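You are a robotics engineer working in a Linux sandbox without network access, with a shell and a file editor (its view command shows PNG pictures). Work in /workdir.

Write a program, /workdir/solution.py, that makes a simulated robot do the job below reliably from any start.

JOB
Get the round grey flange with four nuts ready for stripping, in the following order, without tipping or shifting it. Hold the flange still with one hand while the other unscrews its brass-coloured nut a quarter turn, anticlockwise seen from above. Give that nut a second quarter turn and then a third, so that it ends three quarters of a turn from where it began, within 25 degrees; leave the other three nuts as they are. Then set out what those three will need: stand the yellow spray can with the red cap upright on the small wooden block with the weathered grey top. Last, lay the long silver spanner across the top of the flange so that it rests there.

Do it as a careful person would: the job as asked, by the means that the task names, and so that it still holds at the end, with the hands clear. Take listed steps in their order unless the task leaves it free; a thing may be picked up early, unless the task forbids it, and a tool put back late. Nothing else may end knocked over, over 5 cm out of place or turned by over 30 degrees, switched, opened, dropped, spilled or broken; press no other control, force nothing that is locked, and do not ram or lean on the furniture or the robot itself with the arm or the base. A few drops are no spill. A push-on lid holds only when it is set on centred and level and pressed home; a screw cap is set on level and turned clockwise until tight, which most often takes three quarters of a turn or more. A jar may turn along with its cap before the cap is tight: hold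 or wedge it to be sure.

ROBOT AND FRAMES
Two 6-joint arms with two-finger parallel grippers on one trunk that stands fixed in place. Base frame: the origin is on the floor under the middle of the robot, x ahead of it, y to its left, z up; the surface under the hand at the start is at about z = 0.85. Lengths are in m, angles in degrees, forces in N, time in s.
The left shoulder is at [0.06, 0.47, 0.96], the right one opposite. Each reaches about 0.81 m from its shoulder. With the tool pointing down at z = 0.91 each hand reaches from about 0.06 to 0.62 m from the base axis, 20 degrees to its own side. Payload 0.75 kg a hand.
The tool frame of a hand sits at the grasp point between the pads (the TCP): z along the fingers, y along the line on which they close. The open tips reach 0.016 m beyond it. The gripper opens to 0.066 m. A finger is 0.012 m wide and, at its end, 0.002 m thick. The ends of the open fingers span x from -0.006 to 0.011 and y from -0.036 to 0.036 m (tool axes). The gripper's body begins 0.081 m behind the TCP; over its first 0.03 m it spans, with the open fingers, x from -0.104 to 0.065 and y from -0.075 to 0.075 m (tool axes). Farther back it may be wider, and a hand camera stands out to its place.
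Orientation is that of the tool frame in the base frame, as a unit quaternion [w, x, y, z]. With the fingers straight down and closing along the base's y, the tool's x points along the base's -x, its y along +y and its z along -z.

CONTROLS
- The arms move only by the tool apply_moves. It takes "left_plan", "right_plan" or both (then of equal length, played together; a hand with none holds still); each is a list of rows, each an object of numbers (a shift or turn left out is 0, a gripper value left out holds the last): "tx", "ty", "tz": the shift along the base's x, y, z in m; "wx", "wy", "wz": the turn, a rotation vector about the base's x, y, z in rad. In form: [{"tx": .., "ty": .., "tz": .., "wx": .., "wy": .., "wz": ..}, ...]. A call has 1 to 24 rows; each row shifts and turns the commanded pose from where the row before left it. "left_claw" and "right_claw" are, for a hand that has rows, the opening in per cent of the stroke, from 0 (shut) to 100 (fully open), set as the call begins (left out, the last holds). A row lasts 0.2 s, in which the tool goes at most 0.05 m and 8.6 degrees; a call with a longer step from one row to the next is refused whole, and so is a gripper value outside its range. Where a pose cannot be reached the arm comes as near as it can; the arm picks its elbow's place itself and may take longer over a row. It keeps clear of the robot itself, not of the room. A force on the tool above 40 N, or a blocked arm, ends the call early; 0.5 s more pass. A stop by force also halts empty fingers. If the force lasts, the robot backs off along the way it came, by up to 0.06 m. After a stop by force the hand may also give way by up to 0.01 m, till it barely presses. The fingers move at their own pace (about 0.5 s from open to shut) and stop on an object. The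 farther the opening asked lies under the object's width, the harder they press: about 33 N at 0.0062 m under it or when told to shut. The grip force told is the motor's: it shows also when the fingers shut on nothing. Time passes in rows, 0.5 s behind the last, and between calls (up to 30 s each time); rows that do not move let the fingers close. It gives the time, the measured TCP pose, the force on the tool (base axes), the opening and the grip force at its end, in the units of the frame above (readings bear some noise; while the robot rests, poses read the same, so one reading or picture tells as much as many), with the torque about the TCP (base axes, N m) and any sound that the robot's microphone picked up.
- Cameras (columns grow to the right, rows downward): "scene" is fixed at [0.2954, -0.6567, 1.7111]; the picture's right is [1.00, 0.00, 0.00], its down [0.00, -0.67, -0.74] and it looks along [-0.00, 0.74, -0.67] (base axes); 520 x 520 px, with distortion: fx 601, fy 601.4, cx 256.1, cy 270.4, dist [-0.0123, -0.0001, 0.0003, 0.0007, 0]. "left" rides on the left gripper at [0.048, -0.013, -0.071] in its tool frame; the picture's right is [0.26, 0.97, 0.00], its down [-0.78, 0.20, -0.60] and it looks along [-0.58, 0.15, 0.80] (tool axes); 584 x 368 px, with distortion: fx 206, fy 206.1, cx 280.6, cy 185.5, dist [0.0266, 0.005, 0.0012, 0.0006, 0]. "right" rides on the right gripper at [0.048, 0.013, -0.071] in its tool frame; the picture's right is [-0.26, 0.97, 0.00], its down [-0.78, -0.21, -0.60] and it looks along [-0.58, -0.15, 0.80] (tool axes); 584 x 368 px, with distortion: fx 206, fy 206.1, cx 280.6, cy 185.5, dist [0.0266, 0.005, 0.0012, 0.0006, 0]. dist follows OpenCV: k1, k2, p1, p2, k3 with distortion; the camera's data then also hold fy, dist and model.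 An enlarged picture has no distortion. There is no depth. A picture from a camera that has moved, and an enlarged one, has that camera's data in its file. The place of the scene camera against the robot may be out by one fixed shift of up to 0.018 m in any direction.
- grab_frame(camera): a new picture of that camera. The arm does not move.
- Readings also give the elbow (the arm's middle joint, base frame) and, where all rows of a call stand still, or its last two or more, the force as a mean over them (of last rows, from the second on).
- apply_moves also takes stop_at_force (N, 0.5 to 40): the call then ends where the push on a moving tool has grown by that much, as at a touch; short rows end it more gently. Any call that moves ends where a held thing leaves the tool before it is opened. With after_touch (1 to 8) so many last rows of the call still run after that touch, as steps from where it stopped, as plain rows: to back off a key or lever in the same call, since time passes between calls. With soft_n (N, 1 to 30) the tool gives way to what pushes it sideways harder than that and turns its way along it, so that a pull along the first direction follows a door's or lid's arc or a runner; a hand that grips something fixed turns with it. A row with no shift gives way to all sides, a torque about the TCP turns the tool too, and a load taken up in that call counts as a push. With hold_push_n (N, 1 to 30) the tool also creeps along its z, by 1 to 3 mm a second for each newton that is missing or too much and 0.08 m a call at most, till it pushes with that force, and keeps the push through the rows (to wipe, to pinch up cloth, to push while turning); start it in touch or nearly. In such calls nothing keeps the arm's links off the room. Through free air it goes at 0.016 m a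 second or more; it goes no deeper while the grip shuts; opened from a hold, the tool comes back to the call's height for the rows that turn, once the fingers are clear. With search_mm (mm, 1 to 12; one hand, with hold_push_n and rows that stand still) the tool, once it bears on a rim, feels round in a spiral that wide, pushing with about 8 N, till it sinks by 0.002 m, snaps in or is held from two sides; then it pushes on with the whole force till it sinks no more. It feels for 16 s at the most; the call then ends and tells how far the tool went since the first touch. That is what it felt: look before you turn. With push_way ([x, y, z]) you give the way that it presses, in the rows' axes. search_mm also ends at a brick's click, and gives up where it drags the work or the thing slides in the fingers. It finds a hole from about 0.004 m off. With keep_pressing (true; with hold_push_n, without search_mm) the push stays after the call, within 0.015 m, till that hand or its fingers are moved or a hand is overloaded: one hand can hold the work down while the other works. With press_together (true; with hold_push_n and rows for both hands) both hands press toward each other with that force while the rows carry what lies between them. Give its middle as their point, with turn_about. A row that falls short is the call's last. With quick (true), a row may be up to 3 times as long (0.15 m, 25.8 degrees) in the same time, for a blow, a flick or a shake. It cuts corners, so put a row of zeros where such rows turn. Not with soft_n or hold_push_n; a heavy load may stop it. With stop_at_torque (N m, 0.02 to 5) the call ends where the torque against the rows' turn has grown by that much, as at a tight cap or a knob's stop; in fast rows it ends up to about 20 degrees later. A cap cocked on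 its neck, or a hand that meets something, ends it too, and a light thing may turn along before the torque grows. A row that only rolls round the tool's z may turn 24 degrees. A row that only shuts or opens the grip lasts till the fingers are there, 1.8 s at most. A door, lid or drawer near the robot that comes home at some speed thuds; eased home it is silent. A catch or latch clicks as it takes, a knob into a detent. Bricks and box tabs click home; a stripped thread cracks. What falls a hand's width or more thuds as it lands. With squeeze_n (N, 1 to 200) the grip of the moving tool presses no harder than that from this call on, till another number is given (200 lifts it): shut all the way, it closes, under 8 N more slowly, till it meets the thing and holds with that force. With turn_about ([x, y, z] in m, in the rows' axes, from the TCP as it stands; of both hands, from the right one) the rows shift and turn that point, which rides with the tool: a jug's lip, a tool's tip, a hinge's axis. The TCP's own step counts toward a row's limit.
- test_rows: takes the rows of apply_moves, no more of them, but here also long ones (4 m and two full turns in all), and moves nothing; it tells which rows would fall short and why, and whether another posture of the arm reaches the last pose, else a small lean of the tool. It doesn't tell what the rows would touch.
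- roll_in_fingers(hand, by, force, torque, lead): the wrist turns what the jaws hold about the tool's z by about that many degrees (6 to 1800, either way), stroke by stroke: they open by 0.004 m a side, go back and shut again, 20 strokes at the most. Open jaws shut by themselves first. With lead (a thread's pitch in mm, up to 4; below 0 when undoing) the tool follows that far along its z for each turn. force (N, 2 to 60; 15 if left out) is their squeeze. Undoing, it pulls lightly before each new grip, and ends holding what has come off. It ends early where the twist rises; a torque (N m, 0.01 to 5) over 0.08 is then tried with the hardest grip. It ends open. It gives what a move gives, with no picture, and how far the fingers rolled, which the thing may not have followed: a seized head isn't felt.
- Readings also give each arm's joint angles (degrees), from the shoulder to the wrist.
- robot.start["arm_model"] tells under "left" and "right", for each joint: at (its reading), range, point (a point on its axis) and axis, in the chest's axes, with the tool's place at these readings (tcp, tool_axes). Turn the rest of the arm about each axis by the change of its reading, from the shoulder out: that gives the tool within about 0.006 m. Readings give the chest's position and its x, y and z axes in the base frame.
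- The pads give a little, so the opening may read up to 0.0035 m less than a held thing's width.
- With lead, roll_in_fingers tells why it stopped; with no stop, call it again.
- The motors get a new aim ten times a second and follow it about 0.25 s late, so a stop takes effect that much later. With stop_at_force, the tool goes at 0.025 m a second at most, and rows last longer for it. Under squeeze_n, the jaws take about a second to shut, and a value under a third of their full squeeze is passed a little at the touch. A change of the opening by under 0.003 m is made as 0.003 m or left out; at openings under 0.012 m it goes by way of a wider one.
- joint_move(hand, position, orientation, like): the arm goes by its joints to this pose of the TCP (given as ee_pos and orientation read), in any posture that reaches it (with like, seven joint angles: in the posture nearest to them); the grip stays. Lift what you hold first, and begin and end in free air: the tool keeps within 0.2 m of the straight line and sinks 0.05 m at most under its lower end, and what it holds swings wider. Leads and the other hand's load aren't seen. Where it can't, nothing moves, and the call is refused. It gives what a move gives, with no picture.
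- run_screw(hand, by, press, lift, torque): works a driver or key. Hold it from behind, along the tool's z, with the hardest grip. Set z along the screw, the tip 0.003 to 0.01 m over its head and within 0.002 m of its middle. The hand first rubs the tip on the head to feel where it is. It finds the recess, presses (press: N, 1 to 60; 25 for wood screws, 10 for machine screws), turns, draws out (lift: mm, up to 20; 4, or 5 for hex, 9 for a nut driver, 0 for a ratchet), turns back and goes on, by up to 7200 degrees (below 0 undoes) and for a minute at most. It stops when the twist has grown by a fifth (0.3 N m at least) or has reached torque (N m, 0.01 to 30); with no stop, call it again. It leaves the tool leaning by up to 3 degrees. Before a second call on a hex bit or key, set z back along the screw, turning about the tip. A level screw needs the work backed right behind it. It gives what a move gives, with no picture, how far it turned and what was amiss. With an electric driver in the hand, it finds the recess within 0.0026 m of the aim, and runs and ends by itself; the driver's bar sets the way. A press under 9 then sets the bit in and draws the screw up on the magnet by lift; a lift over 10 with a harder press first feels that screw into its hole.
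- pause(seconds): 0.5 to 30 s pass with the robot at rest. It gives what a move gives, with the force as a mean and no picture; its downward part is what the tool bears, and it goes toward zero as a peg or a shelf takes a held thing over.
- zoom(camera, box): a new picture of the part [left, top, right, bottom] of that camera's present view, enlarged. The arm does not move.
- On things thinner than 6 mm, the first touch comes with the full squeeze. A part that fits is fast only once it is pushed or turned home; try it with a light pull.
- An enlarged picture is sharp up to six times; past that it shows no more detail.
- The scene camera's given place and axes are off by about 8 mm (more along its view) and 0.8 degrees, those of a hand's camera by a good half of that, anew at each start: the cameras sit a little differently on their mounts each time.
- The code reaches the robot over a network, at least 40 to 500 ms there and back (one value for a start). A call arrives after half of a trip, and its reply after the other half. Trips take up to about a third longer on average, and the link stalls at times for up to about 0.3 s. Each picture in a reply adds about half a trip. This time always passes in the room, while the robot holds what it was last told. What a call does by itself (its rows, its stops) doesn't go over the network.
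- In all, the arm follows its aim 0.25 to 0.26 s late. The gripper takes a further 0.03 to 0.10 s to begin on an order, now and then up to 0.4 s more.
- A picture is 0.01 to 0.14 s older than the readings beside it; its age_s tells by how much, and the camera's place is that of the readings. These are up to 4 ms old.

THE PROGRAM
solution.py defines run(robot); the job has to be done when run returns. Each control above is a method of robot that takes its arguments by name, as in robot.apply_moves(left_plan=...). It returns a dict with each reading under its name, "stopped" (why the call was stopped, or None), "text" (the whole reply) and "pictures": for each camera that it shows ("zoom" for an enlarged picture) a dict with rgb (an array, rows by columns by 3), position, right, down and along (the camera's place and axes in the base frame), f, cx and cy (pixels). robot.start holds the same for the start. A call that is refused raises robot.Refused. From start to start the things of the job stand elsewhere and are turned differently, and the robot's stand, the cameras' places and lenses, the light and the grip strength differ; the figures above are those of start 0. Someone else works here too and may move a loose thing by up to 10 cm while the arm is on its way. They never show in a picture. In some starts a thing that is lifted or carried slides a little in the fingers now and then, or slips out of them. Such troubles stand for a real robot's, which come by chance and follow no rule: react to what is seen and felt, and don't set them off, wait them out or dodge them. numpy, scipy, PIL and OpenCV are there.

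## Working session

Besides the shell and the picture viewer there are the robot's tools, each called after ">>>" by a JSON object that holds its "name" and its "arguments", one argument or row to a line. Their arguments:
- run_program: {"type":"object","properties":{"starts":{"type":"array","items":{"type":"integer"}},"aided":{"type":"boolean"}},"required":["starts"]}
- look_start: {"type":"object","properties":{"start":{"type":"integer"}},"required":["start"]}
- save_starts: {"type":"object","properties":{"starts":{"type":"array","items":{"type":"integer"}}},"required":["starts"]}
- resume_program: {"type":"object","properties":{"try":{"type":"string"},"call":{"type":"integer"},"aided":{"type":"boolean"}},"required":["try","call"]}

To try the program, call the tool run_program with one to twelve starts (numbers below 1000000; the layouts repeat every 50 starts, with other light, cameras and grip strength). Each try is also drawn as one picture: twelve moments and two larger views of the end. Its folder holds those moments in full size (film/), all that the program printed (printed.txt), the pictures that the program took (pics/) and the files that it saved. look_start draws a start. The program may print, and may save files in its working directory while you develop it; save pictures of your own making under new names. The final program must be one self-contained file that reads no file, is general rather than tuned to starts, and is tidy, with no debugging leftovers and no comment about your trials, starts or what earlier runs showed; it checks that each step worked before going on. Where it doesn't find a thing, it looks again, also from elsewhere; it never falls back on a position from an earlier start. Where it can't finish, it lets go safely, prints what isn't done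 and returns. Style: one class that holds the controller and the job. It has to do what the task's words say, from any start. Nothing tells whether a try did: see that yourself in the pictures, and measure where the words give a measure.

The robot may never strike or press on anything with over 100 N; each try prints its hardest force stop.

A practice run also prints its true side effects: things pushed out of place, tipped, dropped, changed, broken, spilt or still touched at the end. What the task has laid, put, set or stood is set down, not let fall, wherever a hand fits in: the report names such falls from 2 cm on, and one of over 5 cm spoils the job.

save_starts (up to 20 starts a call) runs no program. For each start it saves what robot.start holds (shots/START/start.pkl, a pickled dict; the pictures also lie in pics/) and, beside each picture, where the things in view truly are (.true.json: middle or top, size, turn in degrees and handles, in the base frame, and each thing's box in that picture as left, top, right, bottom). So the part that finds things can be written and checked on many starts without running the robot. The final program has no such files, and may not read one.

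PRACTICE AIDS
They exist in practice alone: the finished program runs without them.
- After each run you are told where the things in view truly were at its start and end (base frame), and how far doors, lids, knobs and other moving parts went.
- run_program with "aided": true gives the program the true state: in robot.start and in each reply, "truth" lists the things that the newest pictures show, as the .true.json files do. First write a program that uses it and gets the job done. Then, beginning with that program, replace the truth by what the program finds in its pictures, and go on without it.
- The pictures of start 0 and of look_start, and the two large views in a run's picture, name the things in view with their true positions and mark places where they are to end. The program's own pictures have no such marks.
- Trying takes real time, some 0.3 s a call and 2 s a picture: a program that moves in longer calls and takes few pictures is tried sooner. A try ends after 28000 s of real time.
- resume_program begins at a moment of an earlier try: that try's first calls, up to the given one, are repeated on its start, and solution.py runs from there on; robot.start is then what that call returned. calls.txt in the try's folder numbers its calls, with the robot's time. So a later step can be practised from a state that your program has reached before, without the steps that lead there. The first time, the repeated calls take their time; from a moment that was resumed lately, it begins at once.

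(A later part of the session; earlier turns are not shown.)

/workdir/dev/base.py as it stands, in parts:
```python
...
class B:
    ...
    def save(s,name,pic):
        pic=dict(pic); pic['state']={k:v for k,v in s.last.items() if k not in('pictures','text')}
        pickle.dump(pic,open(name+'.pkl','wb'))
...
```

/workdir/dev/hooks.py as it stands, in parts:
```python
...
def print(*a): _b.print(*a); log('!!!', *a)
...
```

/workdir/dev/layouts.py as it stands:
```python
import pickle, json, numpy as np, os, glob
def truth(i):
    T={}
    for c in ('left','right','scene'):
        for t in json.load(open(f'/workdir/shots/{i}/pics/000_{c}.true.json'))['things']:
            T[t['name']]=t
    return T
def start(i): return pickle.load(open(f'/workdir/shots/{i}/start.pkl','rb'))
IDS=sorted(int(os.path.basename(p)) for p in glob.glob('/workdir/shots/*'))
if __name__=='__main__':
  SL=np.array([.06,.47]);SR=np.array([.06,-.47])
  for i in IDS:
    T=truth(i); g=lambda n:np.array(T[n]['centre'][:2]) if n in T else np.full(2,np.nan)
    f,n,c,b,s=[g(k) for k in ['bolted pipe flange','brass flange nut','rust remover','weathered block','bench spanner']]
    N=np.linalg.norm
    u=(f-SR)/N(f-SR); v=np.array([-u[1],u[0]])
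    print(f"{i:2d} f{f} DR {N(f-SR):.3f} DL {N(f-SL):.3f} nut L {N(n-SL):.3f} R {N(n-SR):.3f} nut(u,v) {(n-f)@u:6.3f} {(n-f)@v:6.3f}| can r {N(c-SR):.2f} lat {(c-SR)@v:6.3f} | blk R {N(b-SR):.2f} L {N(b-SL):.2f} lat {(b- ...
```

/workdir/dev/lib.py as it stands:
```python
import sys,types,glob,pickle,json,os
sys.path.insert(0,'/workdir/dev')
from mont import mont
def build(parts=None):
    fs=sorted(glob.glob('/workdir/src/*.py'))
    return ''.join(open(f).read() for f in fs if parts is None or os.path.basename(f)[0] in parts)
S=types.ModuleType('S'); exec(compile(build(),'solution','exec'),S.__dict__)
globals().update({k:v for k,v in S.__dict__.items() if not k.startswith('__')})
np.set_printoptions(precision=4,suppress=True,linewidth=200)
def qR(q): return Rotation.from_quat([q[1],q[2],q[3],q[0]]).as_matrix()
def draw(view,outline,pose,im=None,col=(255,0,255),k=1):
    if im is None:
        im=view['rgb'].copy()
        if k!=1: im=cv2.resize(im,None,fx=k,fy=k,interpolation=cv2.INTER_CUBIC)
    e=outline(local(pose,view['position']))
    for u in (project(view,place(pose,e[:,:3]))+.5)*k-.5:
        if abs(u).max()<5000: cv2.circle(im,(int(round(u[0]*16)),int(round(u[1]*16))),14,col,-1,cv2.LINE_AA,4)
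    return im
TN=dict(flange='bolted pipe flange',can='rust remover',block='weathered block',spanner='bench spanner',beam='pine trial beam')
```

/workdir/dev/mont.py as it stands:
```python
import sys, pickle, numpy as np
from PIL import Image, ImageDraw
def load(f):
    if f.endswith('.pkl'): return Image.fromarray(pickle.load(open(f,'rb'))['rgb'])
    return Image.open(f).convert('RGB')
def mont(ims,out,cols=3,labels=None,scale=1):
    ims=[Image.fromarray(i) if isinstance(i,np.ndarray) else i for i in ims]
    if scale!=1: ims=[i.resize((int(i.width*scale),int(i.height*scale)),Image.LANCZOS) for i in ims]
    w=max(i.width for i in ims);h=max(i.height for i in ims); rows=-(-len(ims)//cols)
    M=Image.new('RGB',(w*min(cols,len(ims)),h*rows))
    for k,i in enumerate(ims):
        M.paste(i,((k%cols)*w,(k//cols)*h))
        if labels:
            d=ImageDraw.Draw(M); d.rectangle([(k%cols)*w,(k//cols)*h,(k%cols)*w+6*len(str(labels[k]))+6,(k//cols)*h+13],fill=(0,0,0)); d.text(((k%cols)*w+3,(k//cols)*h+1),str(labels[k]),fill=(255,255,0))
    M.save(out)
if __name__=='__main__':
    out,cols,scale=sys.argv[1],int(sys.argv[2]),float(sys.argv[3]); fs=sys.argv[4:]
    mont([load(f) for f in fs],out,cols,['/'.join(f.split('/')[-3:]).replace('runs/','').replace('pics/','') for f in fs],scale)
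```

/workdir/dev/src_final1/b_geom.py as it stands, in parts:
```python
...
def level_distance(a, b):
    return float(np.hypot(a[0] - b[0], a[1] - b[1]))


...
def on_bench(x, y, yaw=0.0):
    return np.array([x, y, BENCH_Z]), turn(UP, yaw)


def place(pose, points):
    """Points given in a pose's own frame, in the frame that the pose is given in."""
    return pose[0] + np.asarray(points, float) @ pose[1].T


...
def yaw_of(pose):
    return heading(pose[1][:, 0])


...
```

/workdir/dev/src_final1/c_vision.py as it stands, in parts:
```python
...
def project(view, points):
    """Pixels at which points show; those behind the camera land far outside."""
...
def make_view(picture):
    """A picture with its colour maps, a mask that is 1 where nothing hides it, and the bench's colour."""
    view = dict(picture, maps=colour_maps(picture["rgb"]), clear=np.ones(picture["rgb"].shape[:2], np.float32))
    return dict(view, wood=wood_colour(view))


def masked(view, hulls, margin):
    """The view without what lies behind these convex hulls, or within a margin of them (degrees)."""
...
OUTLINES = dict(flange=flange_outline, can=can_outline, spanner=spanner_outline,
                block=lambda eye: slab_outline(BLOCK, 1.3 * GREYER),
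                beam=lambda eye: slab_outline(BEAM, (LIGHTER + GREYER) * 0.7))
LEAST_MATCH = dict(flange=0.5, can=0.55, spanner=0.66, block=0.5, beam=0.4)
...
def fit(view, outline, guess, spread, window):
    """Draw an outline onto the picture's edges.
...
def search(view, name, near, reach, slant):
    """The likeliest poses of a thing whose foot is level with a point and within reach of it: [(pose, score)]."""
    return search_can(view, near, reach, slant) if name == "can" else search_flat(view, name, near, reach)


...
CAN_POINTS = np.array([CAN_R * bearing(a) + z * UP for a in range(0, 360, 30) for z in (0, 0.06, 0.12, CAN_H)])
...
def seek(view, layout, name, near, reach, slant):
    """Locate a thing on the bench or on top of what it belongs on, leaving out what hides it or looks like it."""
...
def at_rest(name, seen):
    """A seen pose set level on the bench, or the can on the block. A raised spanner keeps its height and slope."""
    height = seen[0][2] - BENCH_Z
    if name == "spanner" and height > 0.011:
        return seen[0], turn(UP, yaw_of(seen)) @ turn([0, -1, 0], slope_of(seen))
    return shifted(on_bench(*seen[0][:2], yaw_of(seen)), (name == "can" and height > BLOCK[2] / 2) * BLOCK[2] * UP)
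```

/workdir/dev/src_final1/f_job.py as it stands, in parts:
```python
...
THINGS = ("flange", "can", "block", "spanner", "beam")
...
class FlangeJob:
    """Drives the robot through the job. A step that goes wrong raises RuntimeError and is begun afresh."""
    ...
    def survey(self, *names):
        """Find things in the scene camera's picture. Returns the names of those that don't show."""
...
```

```bash
cd /workdir; cat runs/035_start43/pics/184_scene.json; cat > dev/t_43.py <<'E'
from lib import *
from PIL import Image
def load(d,n):
    j=json.load(open(f'{d}/pics/{n}.json')); p={k:(np.array(v) if isinstance(v,list) else v) for k,v in j.items()}
    p['rgb']=np.array(Image.open(f'{d}/pics/{n}.png').convert('RGB')); return p
if __name__=='__main__':
  d='/workdir/runs/035_start43'
  ims=[]
  for n in ('001_scene','006_scene','017_scene','184_scene'):
    v=make_view(load(d,n)); L={}
    for name in THINGS:
        s=seek(v,L,name,(0.45,0.0),0.62,0.8)
        print(n,name,None if s is None else (s[0],round(yaw_of(s))))
        if s is not None: L[name]=at_rest(name,s)
        if name=='block':
            im=cv2.resize(v['rgb'],None,fx=1.5,fy=1.5)
            for pose,score in search(masked(v,[place(L['can'],CAN_POINTS)],0),'block',on_bench(.45,0)[0],.62,.8):
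                f,sup,vis=fit(v,OUTLINES['block'],pose,[0.02,0.02,0.0032,.8,.8,8],0.008)
                print('    ',pose[0],round(yaw_of(pose)),round(score,2),'->',f[0],round(sup,2),round(vis,2))
                draw(v,OUTLINES['block'],f,im,k=1.5)
            ims.append(im)
  Image.fromarray(np.vstack([np.hstack(ims[:2]),np.hstack(ims[2:])])).save('/workdir/pics/t43.png')
E
cd dev; python3 t_43.py
```

```text
{"position": [0.7636, -1.0347, 1.6977], "right": [0.8905, 0.4551, 0.0], "down": [0.2235, -0.4374, -0.8711], "along": [-0.3964, 0.7756, -0.4912], "f": 709.4, "cx": 256.1, "cy": 270.4, "fy": 709.8, "dist": [-0.0123, -0.0001, 0.0003, 0.0007, 0], "model": "radial", "age_s": 0.039}001_scene flange (array([0.5191, 0.2046, 0.8507]), 0)
001_scene can (array([ 0.2893, -0.2063,  0.8514]), 0)
001_scene block (array([0.5486, 0.3773, 0.85  ]), 89)
     [0.038 0.084 0.85 ] 144 0.85 -> [0.0349 0.0688 0.8495] 0.35 1.0
     [0.542 0.38  0.85 ] 90 0.72 -> [0.5486 0.3773 0.85  ] 0.66 1.0
     [ 0.406 -0.012  0.85 ] 126 0.7 -> [ 0.4053 -0.0158  0.8501] 0.62 1.0
     [0.074 0.064 0.85 ] 153 0.63 -> [0.0745 0.051  0.8496] 0.29 1.0
     [0.502 0.16  0.85 ] 144 0.62 -> [0.4992 0.1666 0.8502] 0.38 1.0
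001_scene spanner (array([0.3444, 0.4409, 0.8505]), 29)
001_scene beam (array([ 0.5547, -0.1788,  0.8545]), 90)
006_scene flange (array([0.519 , 0.2041, 0.8511]), 0)
006_scene can (array([ 0.2893, -0.2062,  0.8513]), 0)
006_scene block (array([ 0.4053, -0.0159,  0.85  ]), 130)
     [ 0.406 -0.012  0.85 ] 126 0.77 -> [ 0.4053 -0.0159  0.85  ] 0.66 1.0
     [0.542 0.38  0.85 ] 90 0.74 -> [0.5484 0.3772 0.85  ] 0.66 1.0
     [-0.038 -0.116  0.85 ] 135 0.69 -> [-0.0287 -0.1107  0.85  ] 0.14 1.0
     [0.502 0.16  0.85 ] 144 0.61 -> [0.5001 0.1675 0.8502] 0.35 1.0
     [0.202 0.568 0.85 ] 90 0.59 -> [0.1984 0.5717 0.8503] 0.38 1.0
006_scene spanner (array([0.3442, 0.4407, 0.8506]), 28)
006_scene beam (array([ 0.5547, -0.1789,  0.8547]), 90)
017_scene flange (array([0.5191, 0.2046, 0.8507]), 0)
017_scene can (array([ 0.2893, -0.2063,  0.8515]), 0)
017_scene block (array([ 0.4047, -0.0152,  0.8492]), 131)
     [ 0.402 -0.012  0.85 ] 126 0.77 -> [ 0.4047 -0.0152  0.8492] 0.86 1.0
     [0.542 0.38  0.85 ] 90 0.72 -> [0.5484 0.3774 0.85  ] 0.66 1.0
     [0.502 0.16  0.85 ] 144 0.59 -> [0.5001 0.1677 0.8502] 0.38 1.0
     [0.558 0.172 0.85 ] 63 0.54 -> [0.5544 0.1733 0.8502] 0.39 1.0
     [0.546 0.42  0.85 ] 90 0.53 -> [0.549  0.4301 0.8505] 0.31 1.0
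017_scene spanner None
017_scene beam (array([ 0.5546, -0.1788,  0.8546]), 90)
184_scene flange (array([0.5179, 0.2047, 0.8505]), 0)
184_scene can (array([ 0.2893, -0.2061,  0.8513]), 0)
184_scene block (array([0.5486, 0.3772, 0.85  ]), 89)
     [-0.102  0.016  0.85 ] 135 0.73 -> [-0.1004  0.0072  0.8497] 0.15 1.0
     [0.542 0.38  0.85 ] 90 0.72 -> [0.5486 0.3772 0.85  ] 0.67 1.0
     [ 0.406 -0.012  0.85 ] 126 0.66 -> [ 0.4052 -0.0156  0.85  ] 0.62 1.0
     [0.498 0.16  0.85 ] 144 0.63 -> [0.4983 0.1657 0.8501] 0.35 1.0
     [0.202 0.568 0.85 ] 90 0.59 -> [0.1994 0.5733 0.8504] 0.4 1.0
184_scene spanner (array([0.3443, 0.4404, 0.8506]), 29)
184_scene beam (array([ 0.5547, -0.1788,  0.8546]), 90)
```

View /workdir/pics/t43.png

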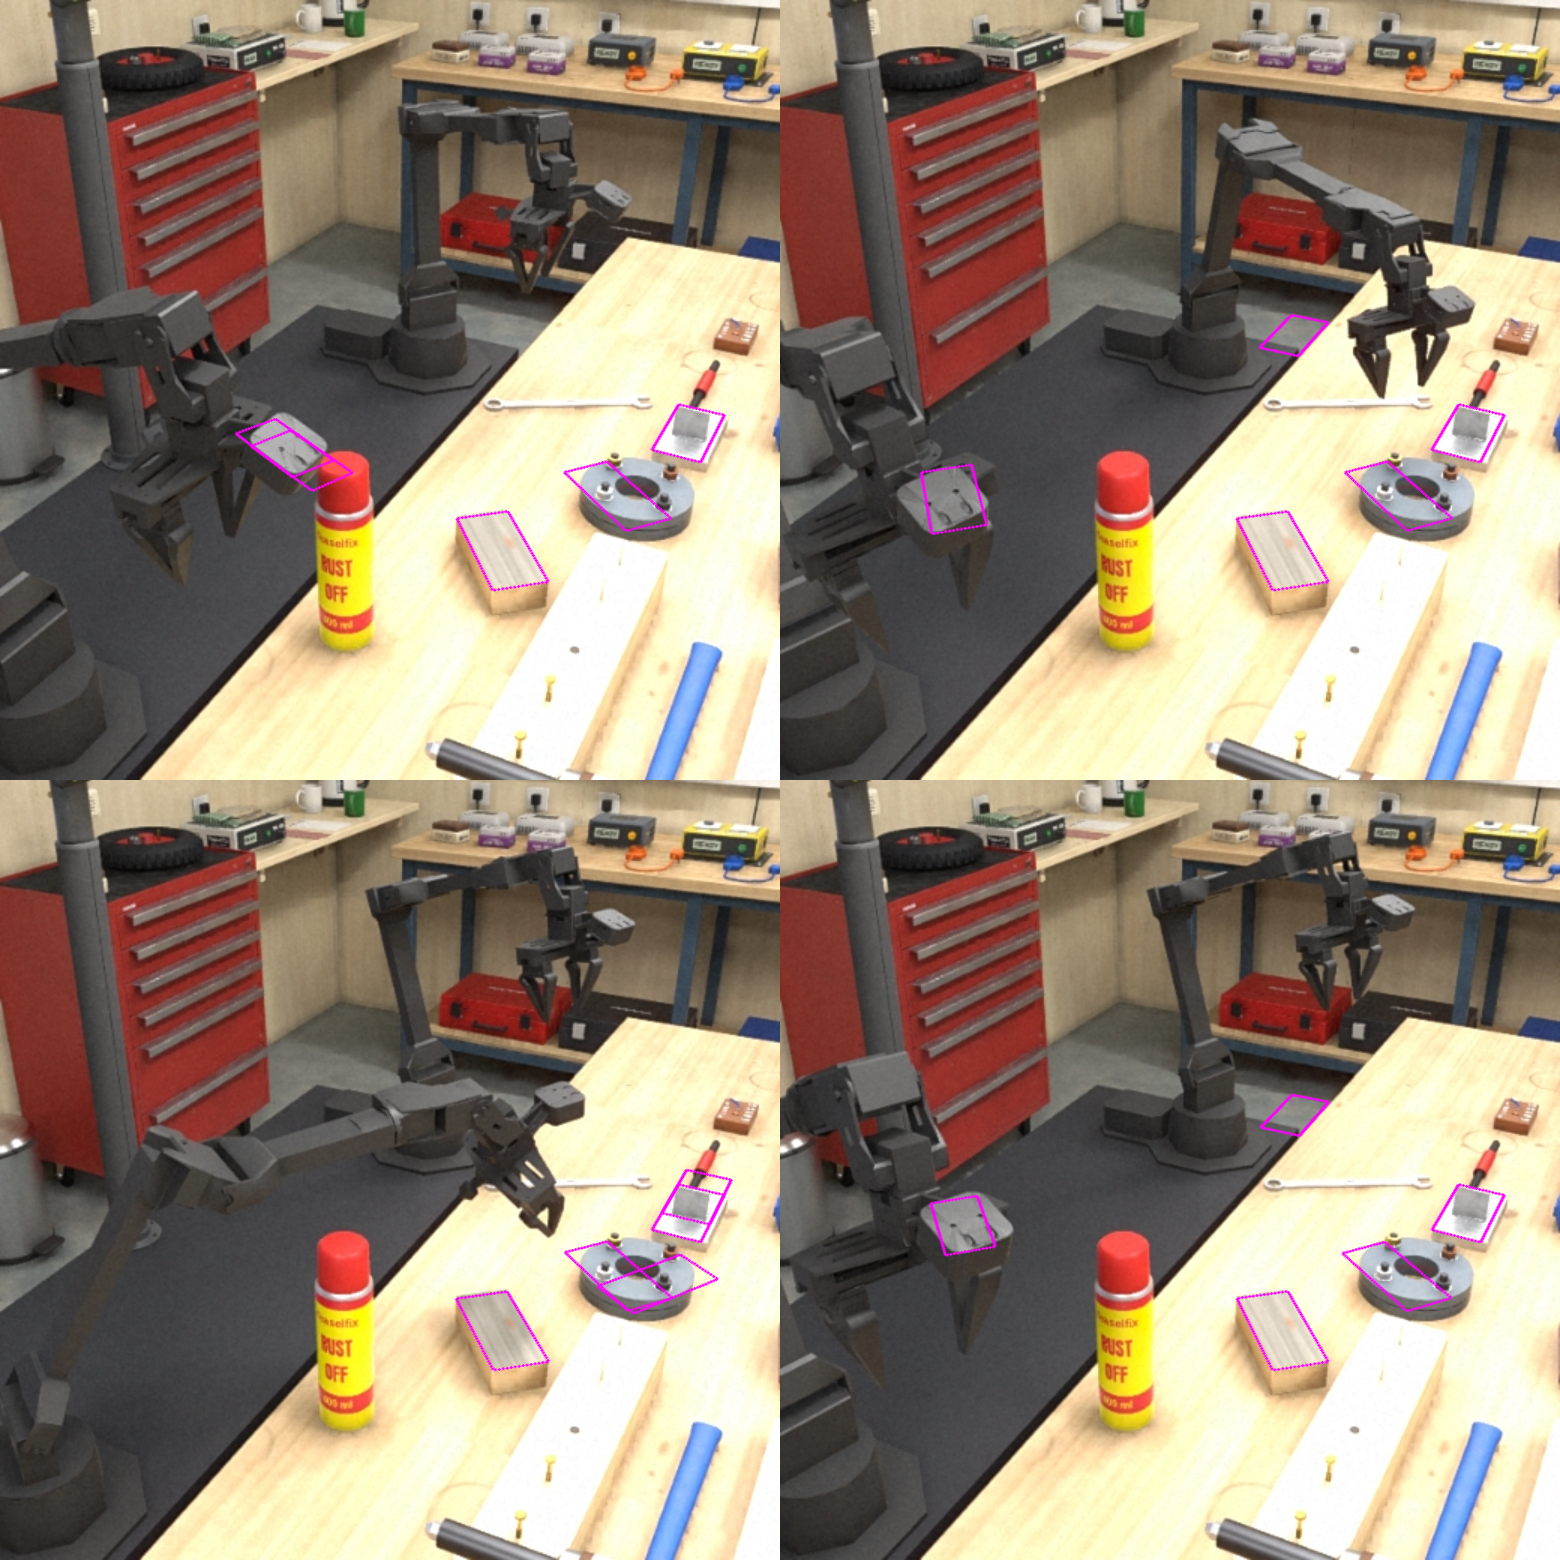

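```bash
cd /workdir; ls shots | sort -n | tr '\n' ' '; echo; ls shots/$(ls shots | head -1); ls dev; nproc; cat dev/t_cv.py | head -40
```

```text
0 1 2 3 4 5 6 7 8 9 10 11 12 13 14 15 16 17 18 19 20 21 22 23 24 25 26 27 28 29 30 31 32 33 34 
pics
start.pkl
around.sh
base.py
calib.py
cols.py
drop.py
e1.py
e10.py
e2.py
e3.py
e4.py
e5.py
e6.py
e7.py
e8.py
e9.py
ed.py
f1.pkl
f2.pkl
full.py
grid.py
hooks.py
joints.py
lay.pkl
layouts.py
lib.py
m.png
m2.png
mk.py
mont.py
o1.txt
o2.txt
rect.py
scenes_0.png
scenes_12.png
scenes_18.png
scenes_6.png
sec.sh
show.py
src_012
src_013
src_014
src_019
src_022
src_024
src_026
src_027
src_031
src_final1
sum.py
t_23.py
t_43.py
t_66.py
t_73.py
t_aside.py
t_b2.py
t_bare.py
t_bias.py
t_calls.py
t_can.py
t_can2.py
t_can3.py
t_cb.py
t_clip.py
t_cv.py
t_dims.py
t_dims2.py
t_drag.py
t_expo.py
t_fl.py
t_fl2.py
t_h23.py
t_h35.py
t_hold.py
t_inrun.py
t_lean.py
t_lean2.py
t_lean3.py
t_lean4.py
t_lev.py
t_moves.py
t_nut.py
t_pickz.py
t_pickz2.py
t_places.py
t_plan.py
t_plan2.py
t_plan3.py
t_scene.py
t_scene2.py
t_seek.py
t_shift.py
t_skew.py
t_slack.py
t_sp.py
t_sp3.py
t_sp35.py
t_sp36.py
t_sp4.py
t_spl.py
t_sptruth.py
t_spv.py
t_tips.py
t_tmp.py
t_truth.py
t_wrist.py
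topview.py
unused.py
2
from lib import *
import sys
def loadv(f):
    v=pickle.load(open(f,'rb')); v['maps']=colour_maps(v['rgb']); v['clear']=v['clear'].astype(np.float32); return v
if __name__=='__main__':
    ims=[];L=[]
    for f in sys.argv[1:]:
        v=loadv('/workdir/runs/'+f+'.pkl'); im=draw(v,can_outline,v['layout']['can']); 
        if 'block' in v['layout']: draw(v,OUTLINES['block'],v['layout']['block'],im,(0,255,255))
        ims.append(im);L.append(f)
    mont(ims,'/workdir/dev/m.png',3,L)
```

>>> {"name": "save_starts", "arguments": {
  "starts": [35,36,37,38,39,40,41,42,43,44,143,243,343,140,141,142,144,136,137,138]
}}

```text
shots/35: start.pkl, pics/000_scene.true.json, pics/000_right.true.json, pics/000_left.true.json
shots/36: start.pkl, pics/000_scene.true.json, pics/000_right.true.json, pics/000_left.true.json
shots/37: start.pkl, pics/000_scene.true.json, pics/000_right.true.json, pics/000_left.true.json
shots/38: start.pkl, pics/000_scene.true.json, pics/000_right.true.json, pics/000_left.true.json
shots/39: start.pkl, pics/000_scene.true.json, pics/000_right.true.json, pics/000_left.true.json
shots/40: start.pkl, pics/000_scene.true.json, pics/000_right.true.json, pics/000_left.true.json
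shots/41: start.pkl, pics/000_scene.true.json, pics/000_right.true.json, pics/000_left.true.json
shots/42: start.pkl, pics/000_scene.true.json, pics/000_right.true.json, pics/000_left.true.json
shots/43: start.pkl, pics/000_scene.true.json, pics/000_right.true.json, pics/000_left.true.json
shots/44: start.pkl, pics/000_scene.true.json, pics/000_right.true.json, pics/000_left.true.json
shots/143: start.pkl, pics/000_scene.true.json, pics/000_right.true.json, pics/000_left.true.json
shots/243: start.pkl, pics/000_scene.true.json, pics/000_right.true.json, pics/000_left.true.json
shots/343: start.pkl, pics/000_scene.true.json, pics/000_right.true.json, pics/000_left.true.json
shots/140: start.pkl, pics/000_scene.true.json, pics/000_right.true.json, pics/000_left.true.json
shots/141: start.pkl, pics/000_scene.true.json, pics/000_right.true.json, pics/000_left.true.json
shots/142: start.pkl, pics/000_scene.true.json, pics/000_right.true.json, pics/000_left.true.json
shots/144: start.pkl, pics/000_scene.true.json, pics/000_right.true.json, pics/000_left.true.json
shots/136: start.pkl, pics/000_scene.true.json, pics/000_right.true.json, pics/000_left.true.json
shots/137: start.pkl, pics/000_scene.true.json, pics/000_right.true.json, pics/000_left.true.json
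shots/138: start.pkl, pics/000_scene.true.json, pics/000_right.true.json, pics/000_left.true.json
```

```bash
cd /workdir; cat dev/t_scene2.py; ls shots/0/pics
```

```text
from t_cv import *
from layouts import truth,start,IDS
import time
LAY=pickle.load(open('/workdir/dev/lay.pkl','rb'))
def one(i):
    pic=dict(start(i)['pictures']['scene']); T=LAY[i]; s=f'{i:2d}'; t0=time.time()
    v=make_view(pic); f=locate(v,'flange',np.array([.45,0.1,.85]),.45,.8)
    f,_,_=fit(v,flange_outline,f,[.03,.03,.03,.8,.8,.01],.002)
    pic['position']=pic['position']+T['flange'][0]-f[0]; v=make_view(pic); lay=dict(flange=T['flange'])
    for n in ('can','block','can','spanner','beam'):
        q=seek(v,lay,n,(.45,0),.62,.8)
        if q is None: s+=f' |{n[:2]} NONE'; continue
        lay[n]=at_rest(n,q)
        s+=f' |{n[:2]} {np.round((q[0]-T[n][0])*1000).astype(int)} {wrap(yaw_of(q)-yaw_of(T[n]),360 if n=="spanner" else 180)*(n!="can"):.0f}'
    return s+f' {time.time()-t0:.0f}s'
if __name__=='__main__':
    from multiprocessing import Pool
    for s in Pool(2).imap(one,IDS): print(s)
000_left.json
000_left.png
000_left.true.json
000_right.json
000_right.png
000_right.true.json
000_scene.json
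000_scene.png
000_scene.true.json
```

>>> {"name": "save_starts", "arguments": {
  "starts": [200,201,202,203,204,205,206,207,208,209,210,211,212,213,214,215,216,217,218,219]
}}

```text
shots/200: start.pkl, pics/000_scene.true.json, pics/000_right.true.json, pics/000_left.true.json
shots/201: start.pkl, pics/000_scene.true.json, pics/000_right.true.json, pics/000_left.true.json
shots/202: start.pkl, pics/000_scene.true.json, pics/000_right.true.json, pics/000_left.true.json
shots/203: start.pkl, pics/000_scene.true.json, pics/000_right.true.json, pics/000_left.true.json
shots/204: start.pkl, pics/000_scene.true.json, pics/000_right.true.json, pics/000_left.true.json
shots/205: start.pkl, pics/000_scene.true.json, pics/000_right.true.json, pics/000_left.true.json
shots/206: start.pkl, pics/000_scene.true.json, pics/000_right.true.json, pics/000_left.true.json
shots/207: start.pkl, pics/000_scene.true.json, pics/000_right.true.json, pics/000_left.true.json
shots/208: start.pkl, pics/000_scene.true.json, pics/000_right.true.json, pics/000_left.true.json
shots/209: start.pkl, pics/000_scene.true.json, pics/000_right.true.json, pics/000_left.true.json
shots/210: start.pkl, pics/000_scene.true.json, pics/000_right.true.json, pics/000_left.true.json
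shots/211: start.pkl, pics/000_scene.true.json, pics/000_right.true.json, pics/000_left.true.json
shots/212: start.pkl, pics/000_scene.true.json, pics/000_right.true.json, pics/000_left.true.json
shots/213: start.pkl, pics/000_scene.true.json, pics/000_right.true.json, pics/000_left.true.json
shots/214: start.pkl, pics/000_scene.true.json, pics/000_right.true.json, pics/000_left.true.json
shots/215: start.pkl, pics/000_scene.true.json, pics/000_right.true.json, pics/000_left.true.json
shots/216: start.pkl, pics/000_scene.true.json, pics/000_right.true.json, pics/000_left.true.json
shots/217: start.pkl, pics/000_scene.true.json, pics/000_right.true.json, pics/000_left.true.json
shots/218: start.pkl, pics/000_scene.true.json, pics/000_right.true.json, pics/000_left.true.json
shots/219: start.pkl, pics/000_scene.true.json, pics/000_right.true.json, pics/000_left.true.json
```

>>> {"name": "save_starts", "arguments": {
  "starts": [220,221,222,223,224,225,226,227,228,229,230,231,232,233,234,235,236,237,238,239]
}}

```text
shots/220: start.pkl, pics/000_scene.true.json, pics/000_right.true.json, pics/000_left.true.json
shots/221: start.pkl, pics/000_scene.true.json, pics/000_right.true.json, pics/000_left.true.json
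shots/222: start.pkl, pics/000_scene.true.json, pics/000_right.true.json, pics/000_left.true.json
shots/223: start.pkl, pics/000_scene.true.json, pics/000_right.true.json, pics/000_left.true.json
shots/224: start.pkl, pics/000_scene.true.json, pics/000_right.true.json, pics/000_left.true.json
shots/225: start.pkl, pics/000_scene.true.json, pics/000_right.true.json, pics/000_left.true.json
shots/226: start.pkl, pics/000_scene.true.json, pics/000_right.true.json, pics/000_left.true.json
shots/227: start.pkl, pics/000_scene.true.json, pics/000_right.true.json, pics/000_left.true.json
shots/228: start.pkl, pics/000_scene.true.json, pics/000_right.true.json, pics/000_left.true.json
shots/229: start.pkl, pics/000_scene.true.json, pics/000_right.true.json, pics/000_left.true.json
shots/230: start.pkl, pics/000_scene.true.json, pics/000_right.true.json, pics/000_left.true.json
shots/231: start.pkl, pics/000_scene.true.json, pics/000_right.true.json, pics/000_left.true.json
shots/232: start.pkl, pics/000_scene.true.json, pics/000_right.true.json, pics/000_left.true.json
shots/233: start.pkl, pics/000_scene.true.json, pics/000_right.true.json, pics/000_left.true.json
shots/234: start.pkl, pics/000_scene.true.json, pics/000_right.true.json, pics/000_left.true.json
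shots/235: start.pkl, pics/000_scene.true.json, pics/000_right.true.json, pics/000_left.true.json
shots/236: start.pkl, pics/000_scene.true.json, pics/000_right.true.json, pics/000_left.true.json
shots/237: start.pkl, pics/000_scene.true.json, pics/000_right.true.json, pics/000_left.true.json
shots/238: start.pkl, pics/000_scene.true.json, pics/000_right.true.json, pics/000_left.true.json
shots/239: start.pkl, pics/000_scene.true.json, pics/000_right.true.json, pics/000_left.true.json
```

```bash
cd /workdir; cat dev/layouts.py; cat shots/43/pics/000_scene.true.json | head -c 900; cat src/b_geom.py
```

```text
import pickle, json, numpy as np, os, glob
def truth(i):
    T={}
    for c in ('left','right','scene'):
        for t in json.load(open(f'/workdir/shots/{i}/pics/000_{c}.true.json'))['things']:
            T[t['name']]=t
    return T
def start(i): return pickle.load(open(f'/workdir/shots/{i}/start.pkl','rb'))
IDS=sorted(int(os.path.basename(p)) for p in glob.glob('/workdir/shots/*'))
if __name__=='__main__':
  SL=np.array([.06,.47]);SR=np.array([.06,-.47])
  for i in IDS:
    T=truth(i); g=lambda n:np.array(T[n]['centre'][:2]) if n in T else np.full(2,np.nan)
    f,n,c,b,s=[g(k) for k in ['bolted pipe flange','brass flange nut','rust remover','weathered block','bench spanner']]
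    N=np.linalg.norm
    u=(f-SR)/N(f-SR); v=np.array([-u[1],u[0]])
    print(f"{i:2d} f{f} DR {N(f-SR):.3f} DL {N(f-SL):.3f} nut L {N(n-SL):.3f} R {N(n-SR):.3f} nut(u,v) {(n-f)@u:6.3f} {(n-f)@v:6.3f}| can r {N(c-SR):.2f} lat {(c-SR)@v:6.3f} | blk R {N(b-SR):.2f} L {N(b-SL):.2f} lat {(b-SR)@v:6.3f} df {N(b-f):.2f} dc {N(b-c):.2f}| sp L {N(s-SL):.2f} df {N(s-f):.2f}| nail {g('outer nail')} {T['bolted pipe flange']['foot_top_z']}")
{"time_s": 0.0, "things": [{"name": "bolted pipe flange", "centre": [0.503, 0.19, 0.867], "size": [0.15, 0.15, 0.034], "yaw": 7.0, "tilt": 0, "foot_top_z": [0.85, 0.884], "box": [385, 302, 463, 361]}, {"name": "brass flange nut", "centre": [0.46, 0.223, 0.896], "handles": [[0.46, 0.223, 0.896]], "moves": "turns", "axis": [0.0, 0.0, 1.0], "pivot": [0.46, 0.223, 0.895], "now": 1080.0, "shut_open": [0.0, 1440.0], "box": [404, 303, 415, 312]}, {"name": "rust remover", "centre": [0.28, -0.21, 0.967], "size": [0.06, 0.06, 0.235], "yaw": 9.0, "tilt": 0, "foot_top_z": [0.85, 1.085], "box": [210, 301, 249, 435]}, {"name": "weathered block", "centre": [0.392, -0.024, 0.87], "size": [0.15, 0.07, 0.04], "yaw": 130.0, "tilt": 0, "foot_top_z": [0.85, 0.89], "box": [303, 339, 366, 410]}, {"name": "bench spanner", "centre": [0.33, 0.419, 0.853], "size": [0.268, 0.039, 0.007], "yaw": 30.0, "tilt": 0, "fo

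# ------------------------------------------------------------------ geometry

def turn(axis, degrees):
    """Rotation matrix of a turn about a unit axis."""
    return Rotation.from_rotvec(np.radians(degrees) * np.asarray(axis, float)).as_matrix()


def rotvec(matrix):
    return Rotation.from_matrix(matrix).as_rotvec()


def swing_between(a, b):
    """Rotation vector of the shortest turn from one unit vector to another."""
    axis = np.cross(a, b)
    sine = np.linalg.norm(axis)
    return axis * np.arctan2(sine, a @ b) / max(sine, 1e-12)


def heading(vector):
    return float(np.degrees(np.arctan2(vector[1], vector[0])))


def azimuth(hand, point):
    """The heading of a point from a hand's shoulder."""
    return heading(np.asarray(point)[:2] - SHOULDER[hand][:2])


def bearing(degrees):
    """Level unit vector with this heading."""
    return np.array([np.cos(np.radians(degrees)), np.sin(np.radians(degrees)), 0.0])


def wrap(degrees, period=360.0):
    return (degrees + period / 2) % period - period / 2


def level_distance(a, b):
    return float(np.hypot(a[0] - b[0], a[1] - b[1]))


def tool_axes(yaw, pitch, roll=0.0):
    """Tool orientation; the fingers point level at pitch 0 and straight down at 90."""
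    down = np.diag([-1.0, 1.0, -1.0])
    return turn(UP, yaw) @ turn([0, 1, 0], pitch - 90) @ down @ turn(UP, roll)


def on_bench(x, y, yaw=0.0):
    return np.array([x, y, BENCH_Z]), turn(UP, yaw)


def place(pose, points):
    """Points given in a pose's own frame, in the frame that the pose is given in."""
    return pose[0] + np.asarray(points, float) @ pose[1].T


def local(pose, points):
    return (np.asarray(points, float) - pose[0]) @ pose[1]


def yaw_of(pose):
    return heading(pose[1][:, 0])


def tilt_of(pose):
    return float(np.degrees(np.arccos(np.clip(pose[1][2, 2], -1, 1))))


def slope_of(pose):
    """How steeply a pose's x axis rises."""
    return float(np.degrees(np.arcsin(np.clip(pose[1][2, 0], -1, 1))))


def compose(outer, inner):
    return place(outer, inner[0]), outer[1] @ inner[1]


def relative(frame, pose):
    return local(frame, pose[0]), frame[1].T @ pose[1]


def inverse(pose):
    return relative(pose, (np.zeros(3), np.eye(3)))


def shifted(pose, by):
    return pose[0] + by, pose[1]


def backed(pose, by):
    """A hand's pose drawn back along its fingers."""
    return shifted(pose, -by * pose[1][:, 2])


def without(layout, *names):
    return {name: pose for name, pose in layout.items() if name not in names}
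```

```bash
cd /workdir/dev; cat > t_margin.py <<'E'
from lib import *
from layouts import truth,start,IDS
import time
class Fake:
    Refused=Exception
    def __init__(s,i): s.start=start(i)
    def grab_frame(s,camera): return s.start
    def zoom(s,camera,box):
        p=s.start['pictures'][camera]; l,t,r,b=box; k=400/(r-l)
        u,v=np.meshgrid(np.arange(400),np.arange(400)); f=p['f']*k; cx=(p['cx']-l+.5)*k-.5; cy=(p['cy']-t+.5)*k-.5
        pts=p['position']+p['along']+((u-cx)/f)[...,None]*np.array(p['right'])+((v-cy)/f)[...,None]*np.array(p['down'])
        px=project(p,pts).astype(np.float32)
        q={k_:p[k_] for k_ in ('position','right','down','along')}; q.update(rgb=cv2.remap(p['rgb'],px,None,cv2.INTER_CUBIC),f=f,cx=cx,cy=cy)
        return dict(pictures=dict(zoom=q))
REC=[]
def best_fit(view,name,candidates,slant):
    spread=[0.02,0.02,0.004*slant,slant,slant,0.01 if name in ("flange","can") else 8]
    by=0.85 if name=="spanner" else .5
    for pose,score in candidates:
        f,su,vi=fit(view,S.OUTLINES[name],pose,spread,0.005 if name=='can' else .008)
        REC.append((name,f,by*su*min(1,vi/.4)+(1-by)*score,su,score))
    ok=[r for r in REC[-len(candidates):] if r[2]>S.LEAST_MATCH[name]] if candidates else []
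    return max(ok,key=lambda r:r[2])[1] if ok else None
S.best_fit=best_fit
def alltruth(i):
    T={}
    for j in IDS:
        if j%50==i%50: T.update(truth(j))
    return T
def one(i):
    REC.clear(); T=alltruth(i); job=S.FlangeJob(Fake(i)); names=sys.argv[1].split(',') if len(sys.argv)>1 else THINGS
    missing=job.survey(*names); s=f'{i:3d}'; out={}
    for n in names:
        if TN[n] not in T: s+=f' |{n[:2]} ?'; continue
        c=np.array(T[TN[n]]['centre']); R=[r for r in REC if r[0]==n]
        good=max([r for r in R if level_distance(r[1][0],c)<.05],key=lambda r:r[2],default=None); bad=max([r for r in R if level_distance(r[1][0],c)>=.05],key=lambda r:r[2],default=None)
        g,b=good[2] if good else 0,bad[2] if bad else 0
        flag='!!' if b>g and b>S.LEAST_MATCH[n] else 'm ' if n in missing else '~ ' if g-b<.12 else '  '
        s+=f' |{n[:2]} {g:.2f} {b:.2f}{flag}'+(f'({bad[1][0][0]:.2f},{bad[1][0][1]:.2f})' if flag.strip() and bad else '')
    return s
if __name__=='__main__':
    from multiprocessing import Pool
    for s in Pool(2).imap(one,IDS): print(s,flush=True)
E
time OMP_NUM_THREADS=1 python3 t_margin.py > o_margin.txt; grep '!!\|~\|m ' o_margin.txt; wc -l o_margin.txt
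```

```text
  1 |fl 0.94 0.23   |ca 0.83 0.52   |bl 0.90 0.55   |sp 0.96 0.55   |be 0.95 0.84~ (0.53,-0.26)
  2 |fl 0.94 0.23   |ca 0.88 0.44   |bl 0.87 0.69   |sp 0.97 0.60   |be 0.97 0.87~ (0.53,-0.25)
  5 |fl 0.93 0.31   |ca 0.79 0.45   |bl 0.85 0.47   |sp 0.94 0.57   |be 0.90 0.82~ (0.53,-0.21)
 15 |fl 0.92 0.32   |ca 0.89 0.47   |bl 0.84 0.48   |sp 0.98 0.50   |be 0.90 0.78~ (0.58,-0.41)
 18 |fl 0.21 0.73!!(0.33,0.25) |ca 0.84 0.47   |bl 0.97 0.53   |sp 0.99 0.51   |be ?
 21 |fl 0.93 0.22   |ca 0.84 0.46   |bl 0.90 0.56   |sp 0.98 0.55   |be 0.92 0.86~ (0.57,-0.26)
 28 |fl 0.94 0.20   |ca 0.81 0.47   |bl 0.99 0.59   |sp 0.99 0.55   |be 0.91 0.87~ (0.56,-0.32)
 29 |fl 0.94 0.23   |ca 0.84 0.51   |bl 0.99 0.00   |sp 0.99 0.49   |be 0.91 0.81~ (0.52,-0.25)
 30 |fl 0.95 0.20   |ca 0.96 0.53   |bl 0.84 0.45   |sp 0.99 0.47   |be 0.97 0.85~ (0.58,-0.29)
 35 |fl 0.75 0.23   |ca 0.96 0.54   |bl 0.00 0.50!!(0.24,-0.56) |sp 0.94 0.45   |be 0.92 0.76  
 36 |fl 0.92 0.29   |ca 0.85 0.51   |bl 0.99 0.28   |sp 0.96 0.57   |be 0.87 0.79~ (0.54,-0.21)
 40 |fl 0.93 0.16   |ca 0.85 0.49   |bl 0.98 0.56   |sp 0.95 0.54   |be 0.98 0.86~ (0.52,-0.24)
 43 |fl 0.69 0.00   |ca 0.95 0.50   |bl 0.65 0.69!!(0.55,0.36) |sp 0.81 0.50   |be ?
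 44 |fl 0.94 0.18   |ca 0.89 0.48   |bl 0.91 0.35   |sp 0.99 0.59   |be 0.98 0.87~ (0.60,-0.20)
136 |fl 0.75 0.00   |ca 0.82 0.50   |bl 0.00 0.62!!(0.55,0.45) |sp 0.00 0.64m (0.64,-0.11) |be 0.93 0.74  
138 |fl 0.93 0.37   |ca 0.86 0.49   |bl 0.82 0.28   |sp 0.95 0.51   |be 0.88 0.77~ (0.55,-0.26)
142 |fl 0.89 0.24   |ca 0.95 0.50   |bl 0.78 0.69~ (0.54,0.45) |sp 0.89 0.66   |be ?
144 |fl 0.91 0.15   |ca 0.96 0.50   |bl 0.88 0.51   |sp 0.97 0.54   |be 0.95 0.83~ (0.60,-0.21)
201 |fl 0.94 0.14   |ca 0.87 0.43   |bl 0.94 0.60   |sp 0.98 0.51   |be 0.95 0.83~ (0.55,-0.25)
205 |fl 0.93 0.30   |ca 0.91 0.46   |bl 0.84 0.26   |sp 0.97 0.54   |be 0.94 0.84~ (0.54,-0.23)
215 |fl 0.92 0.31   |ca 0.90 0.45   |bl 0.86 0.57   |sp 0.97 0.51   |be 0.88 0.78~ (0.59,-0.40)
220 |fl 0.91 0.30   |ca 0.85 0.50   |bl 0.96 0.59   |sp 0.97 0.68   |be 0.95 0.85~ (0.56,-0.31)
228 |fl 0.93 0.17   |ca 0.96 0.48   |bl 0.98 0.59   |sp 0.98 0.56   |be 0.94 0.83~ (0.59,-0.30)
232 |fl 0.93 0.18   |ca 0.95 0.48   |bl 0.99 0.57   |sp 0.98 0.56   |be 0.97 0.85~ (0.54,-0.25)
233 |fl 0.91 0.36   |ca 0.83 0.47   |bl 0.99 0.37   |sp 0.94 0.52   |be 0.95 0.86~ (0.59,-0.29)
236 |fl 0.94 0.15   |ca 0.89 0.47   |bl 0.99 0.38   |sp 0.99 0.56   |be 0.96 0.89~ (0.54,-0.20)
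239 |fl 0.94 0.28   |ca 0.85 0.48   |bl 0.83 0.32   |sp 0.98 0.54   |be 0.95 0.84~ (0.54,-0.22)
95 o_margin.txt
real	6m47.685s
user	13m0.132s
sys	0m14.903s
```

```bash
cd /workdir/dev; python3 - <<'E'
from lib import *
from layouts import truth,start
from PIL import Image
ims=[]
for i in (18,35,136,142):
    p=start(i)['pictures']['scene']; T=truth(i); im=p['rgb'].copy()
    for n in TN:
        if TN[n] in T:
            c=np.array(T[TN[n]]['centre']); u=project(p,c); cv2.putText(im,n[:2],tuple(int(x) for x in u),0,.5,(255,0,255),1); print(i,n,c)
    ims.append(cv2.resize(im,None,fx=1.3,fy=1.3))
Image.fromarray(np.vstack([np.hstack(ims[:2]),np.hstack(ims[2:])])).save('/workdir/pics/t44.png')
E
```

```text
18 flange [0.356 0.203 0.867]
18 can [ 0.371 -0.238  0.967]
18 block [0.383 0.004 0.87 ]
18 spanner [0.355 0.493 0.853]
35 flange [0.628 0.14  0.867]
35 can [ 0.442 -0.293  0.967]
35 block [ 0.321 -0.091  0.87 ]
35 spanner [0.328 0.401 0.853]
35 beam [ 0.59  -0.19   0.885]
136 flange [0.478 0.161 0.867]
136 can [ 0.39  -0.238  0.967]
136 block [ 0.322 -0.041  0.87 ]
136 spanner [0.361 0.446 0.853]
142 flange [0.417 0.199 0.867]
142 can [ 0.308 -0.214  0.967]
142 block [ 0.426 -0.067  0.87 ]
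142 spanner [0.327 0.453 0.853]
```

View /workdir/pics/t44.png

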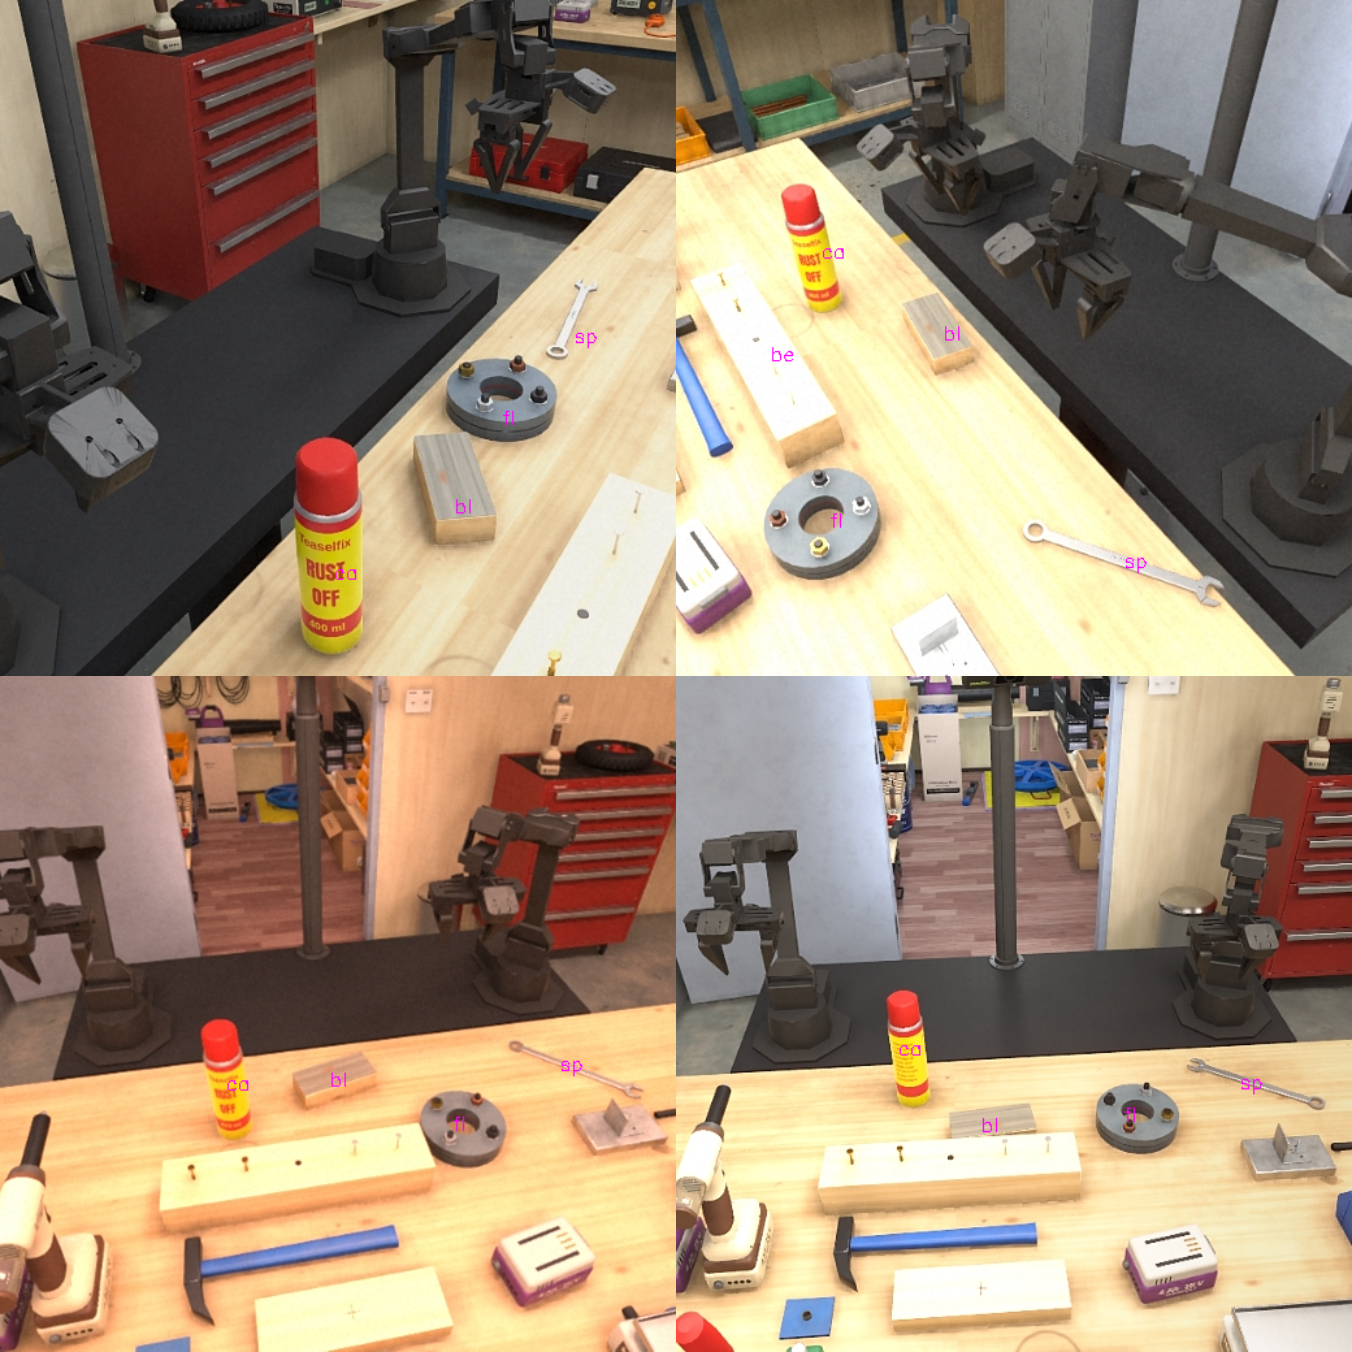

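>>> {"name": "save_starts", "arguments": {
  "starts": [300,301,302,303,304,305,306,307,308,309,310,311,312,313,314,315,316,317,318,319]
}}

```text
shots/300: start.pkl, pics/000_scene.true.json, pics/000_right.true.json, pics/000_left.true.json
shots/301: start.pkl, pics/000_scene.true.json, pics/000_right.true.json, pics/000_left.true.json
shots/302: start.pkl, pics/000_scene.true.json, pics/000_right.true.json, pics/000_left.true.json
shots/303: start.pkl, pics/000_scene.true.json, pics/000_right.true.json, pics/000_left.true.json
shots/304: start.pkl, pics/000_scene.true.json, pics/000_right.true.json, pics/000_left.true.json
shots/305: start.pkl, pics/000_scene.true.json, pics/000_right.true.json, pics/000_left.true.json
shots/306: start.pkl, pics/000_scene.true.json, pics/000_right.true.json, pics/000_left.true.json
shots/307: start.pkl, pics/000_scene.true.json, pics/000_right.true.json, pics/000_left.true.json
shots/308: start.pkl, pics/000_scene.true.json, pics/000_right.true.json, pics/000_left.true.json
shots/309: start.pkl, pics/000_scene.true.json, pics/000_right.true.json, pics/000_left.true.json
shots/310: start.pkl, pics/000_scene.true.json, pics/000_right.true.json, pics/000_left.true.json
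shots/311: start.pkl, pics/000_scene.true.json, pics/000_right.true.json, pics/000_left.true.json
shots/312: start.pkl, pics/000_scene.true.json, pics/000_right.true.json, pics/000_left.true.json
shots/313: start.pkl, pics/000_scene.true.json, pics/000_right.true.json, pics/000_left.true.json
shots/314: start.pkl, pics/000_scene.true.json, pics/000_right.true.json, pics/000_left.true.json
shots/315: start.pkl, pics/000_scene.true.json, pics/000_right.true.json, pics/000_left.true.json
shots/316: start.pkl, pics/000_scene.true.json, pics/000_right.true.json, pics/000_left.true.json
shots/317: start.pkl, pics/000_scene.true.json, pics/000_right.true.json, pics/000_left.true.json
shots/318: start.pkl, pics/000_scene.true.json, pics/000_right.true.json, pics/000_left.true.json
shots/319: start.pkl, pics/000_scene.true.json, pics/000_right.true.json, pics/000_left.true.json
```

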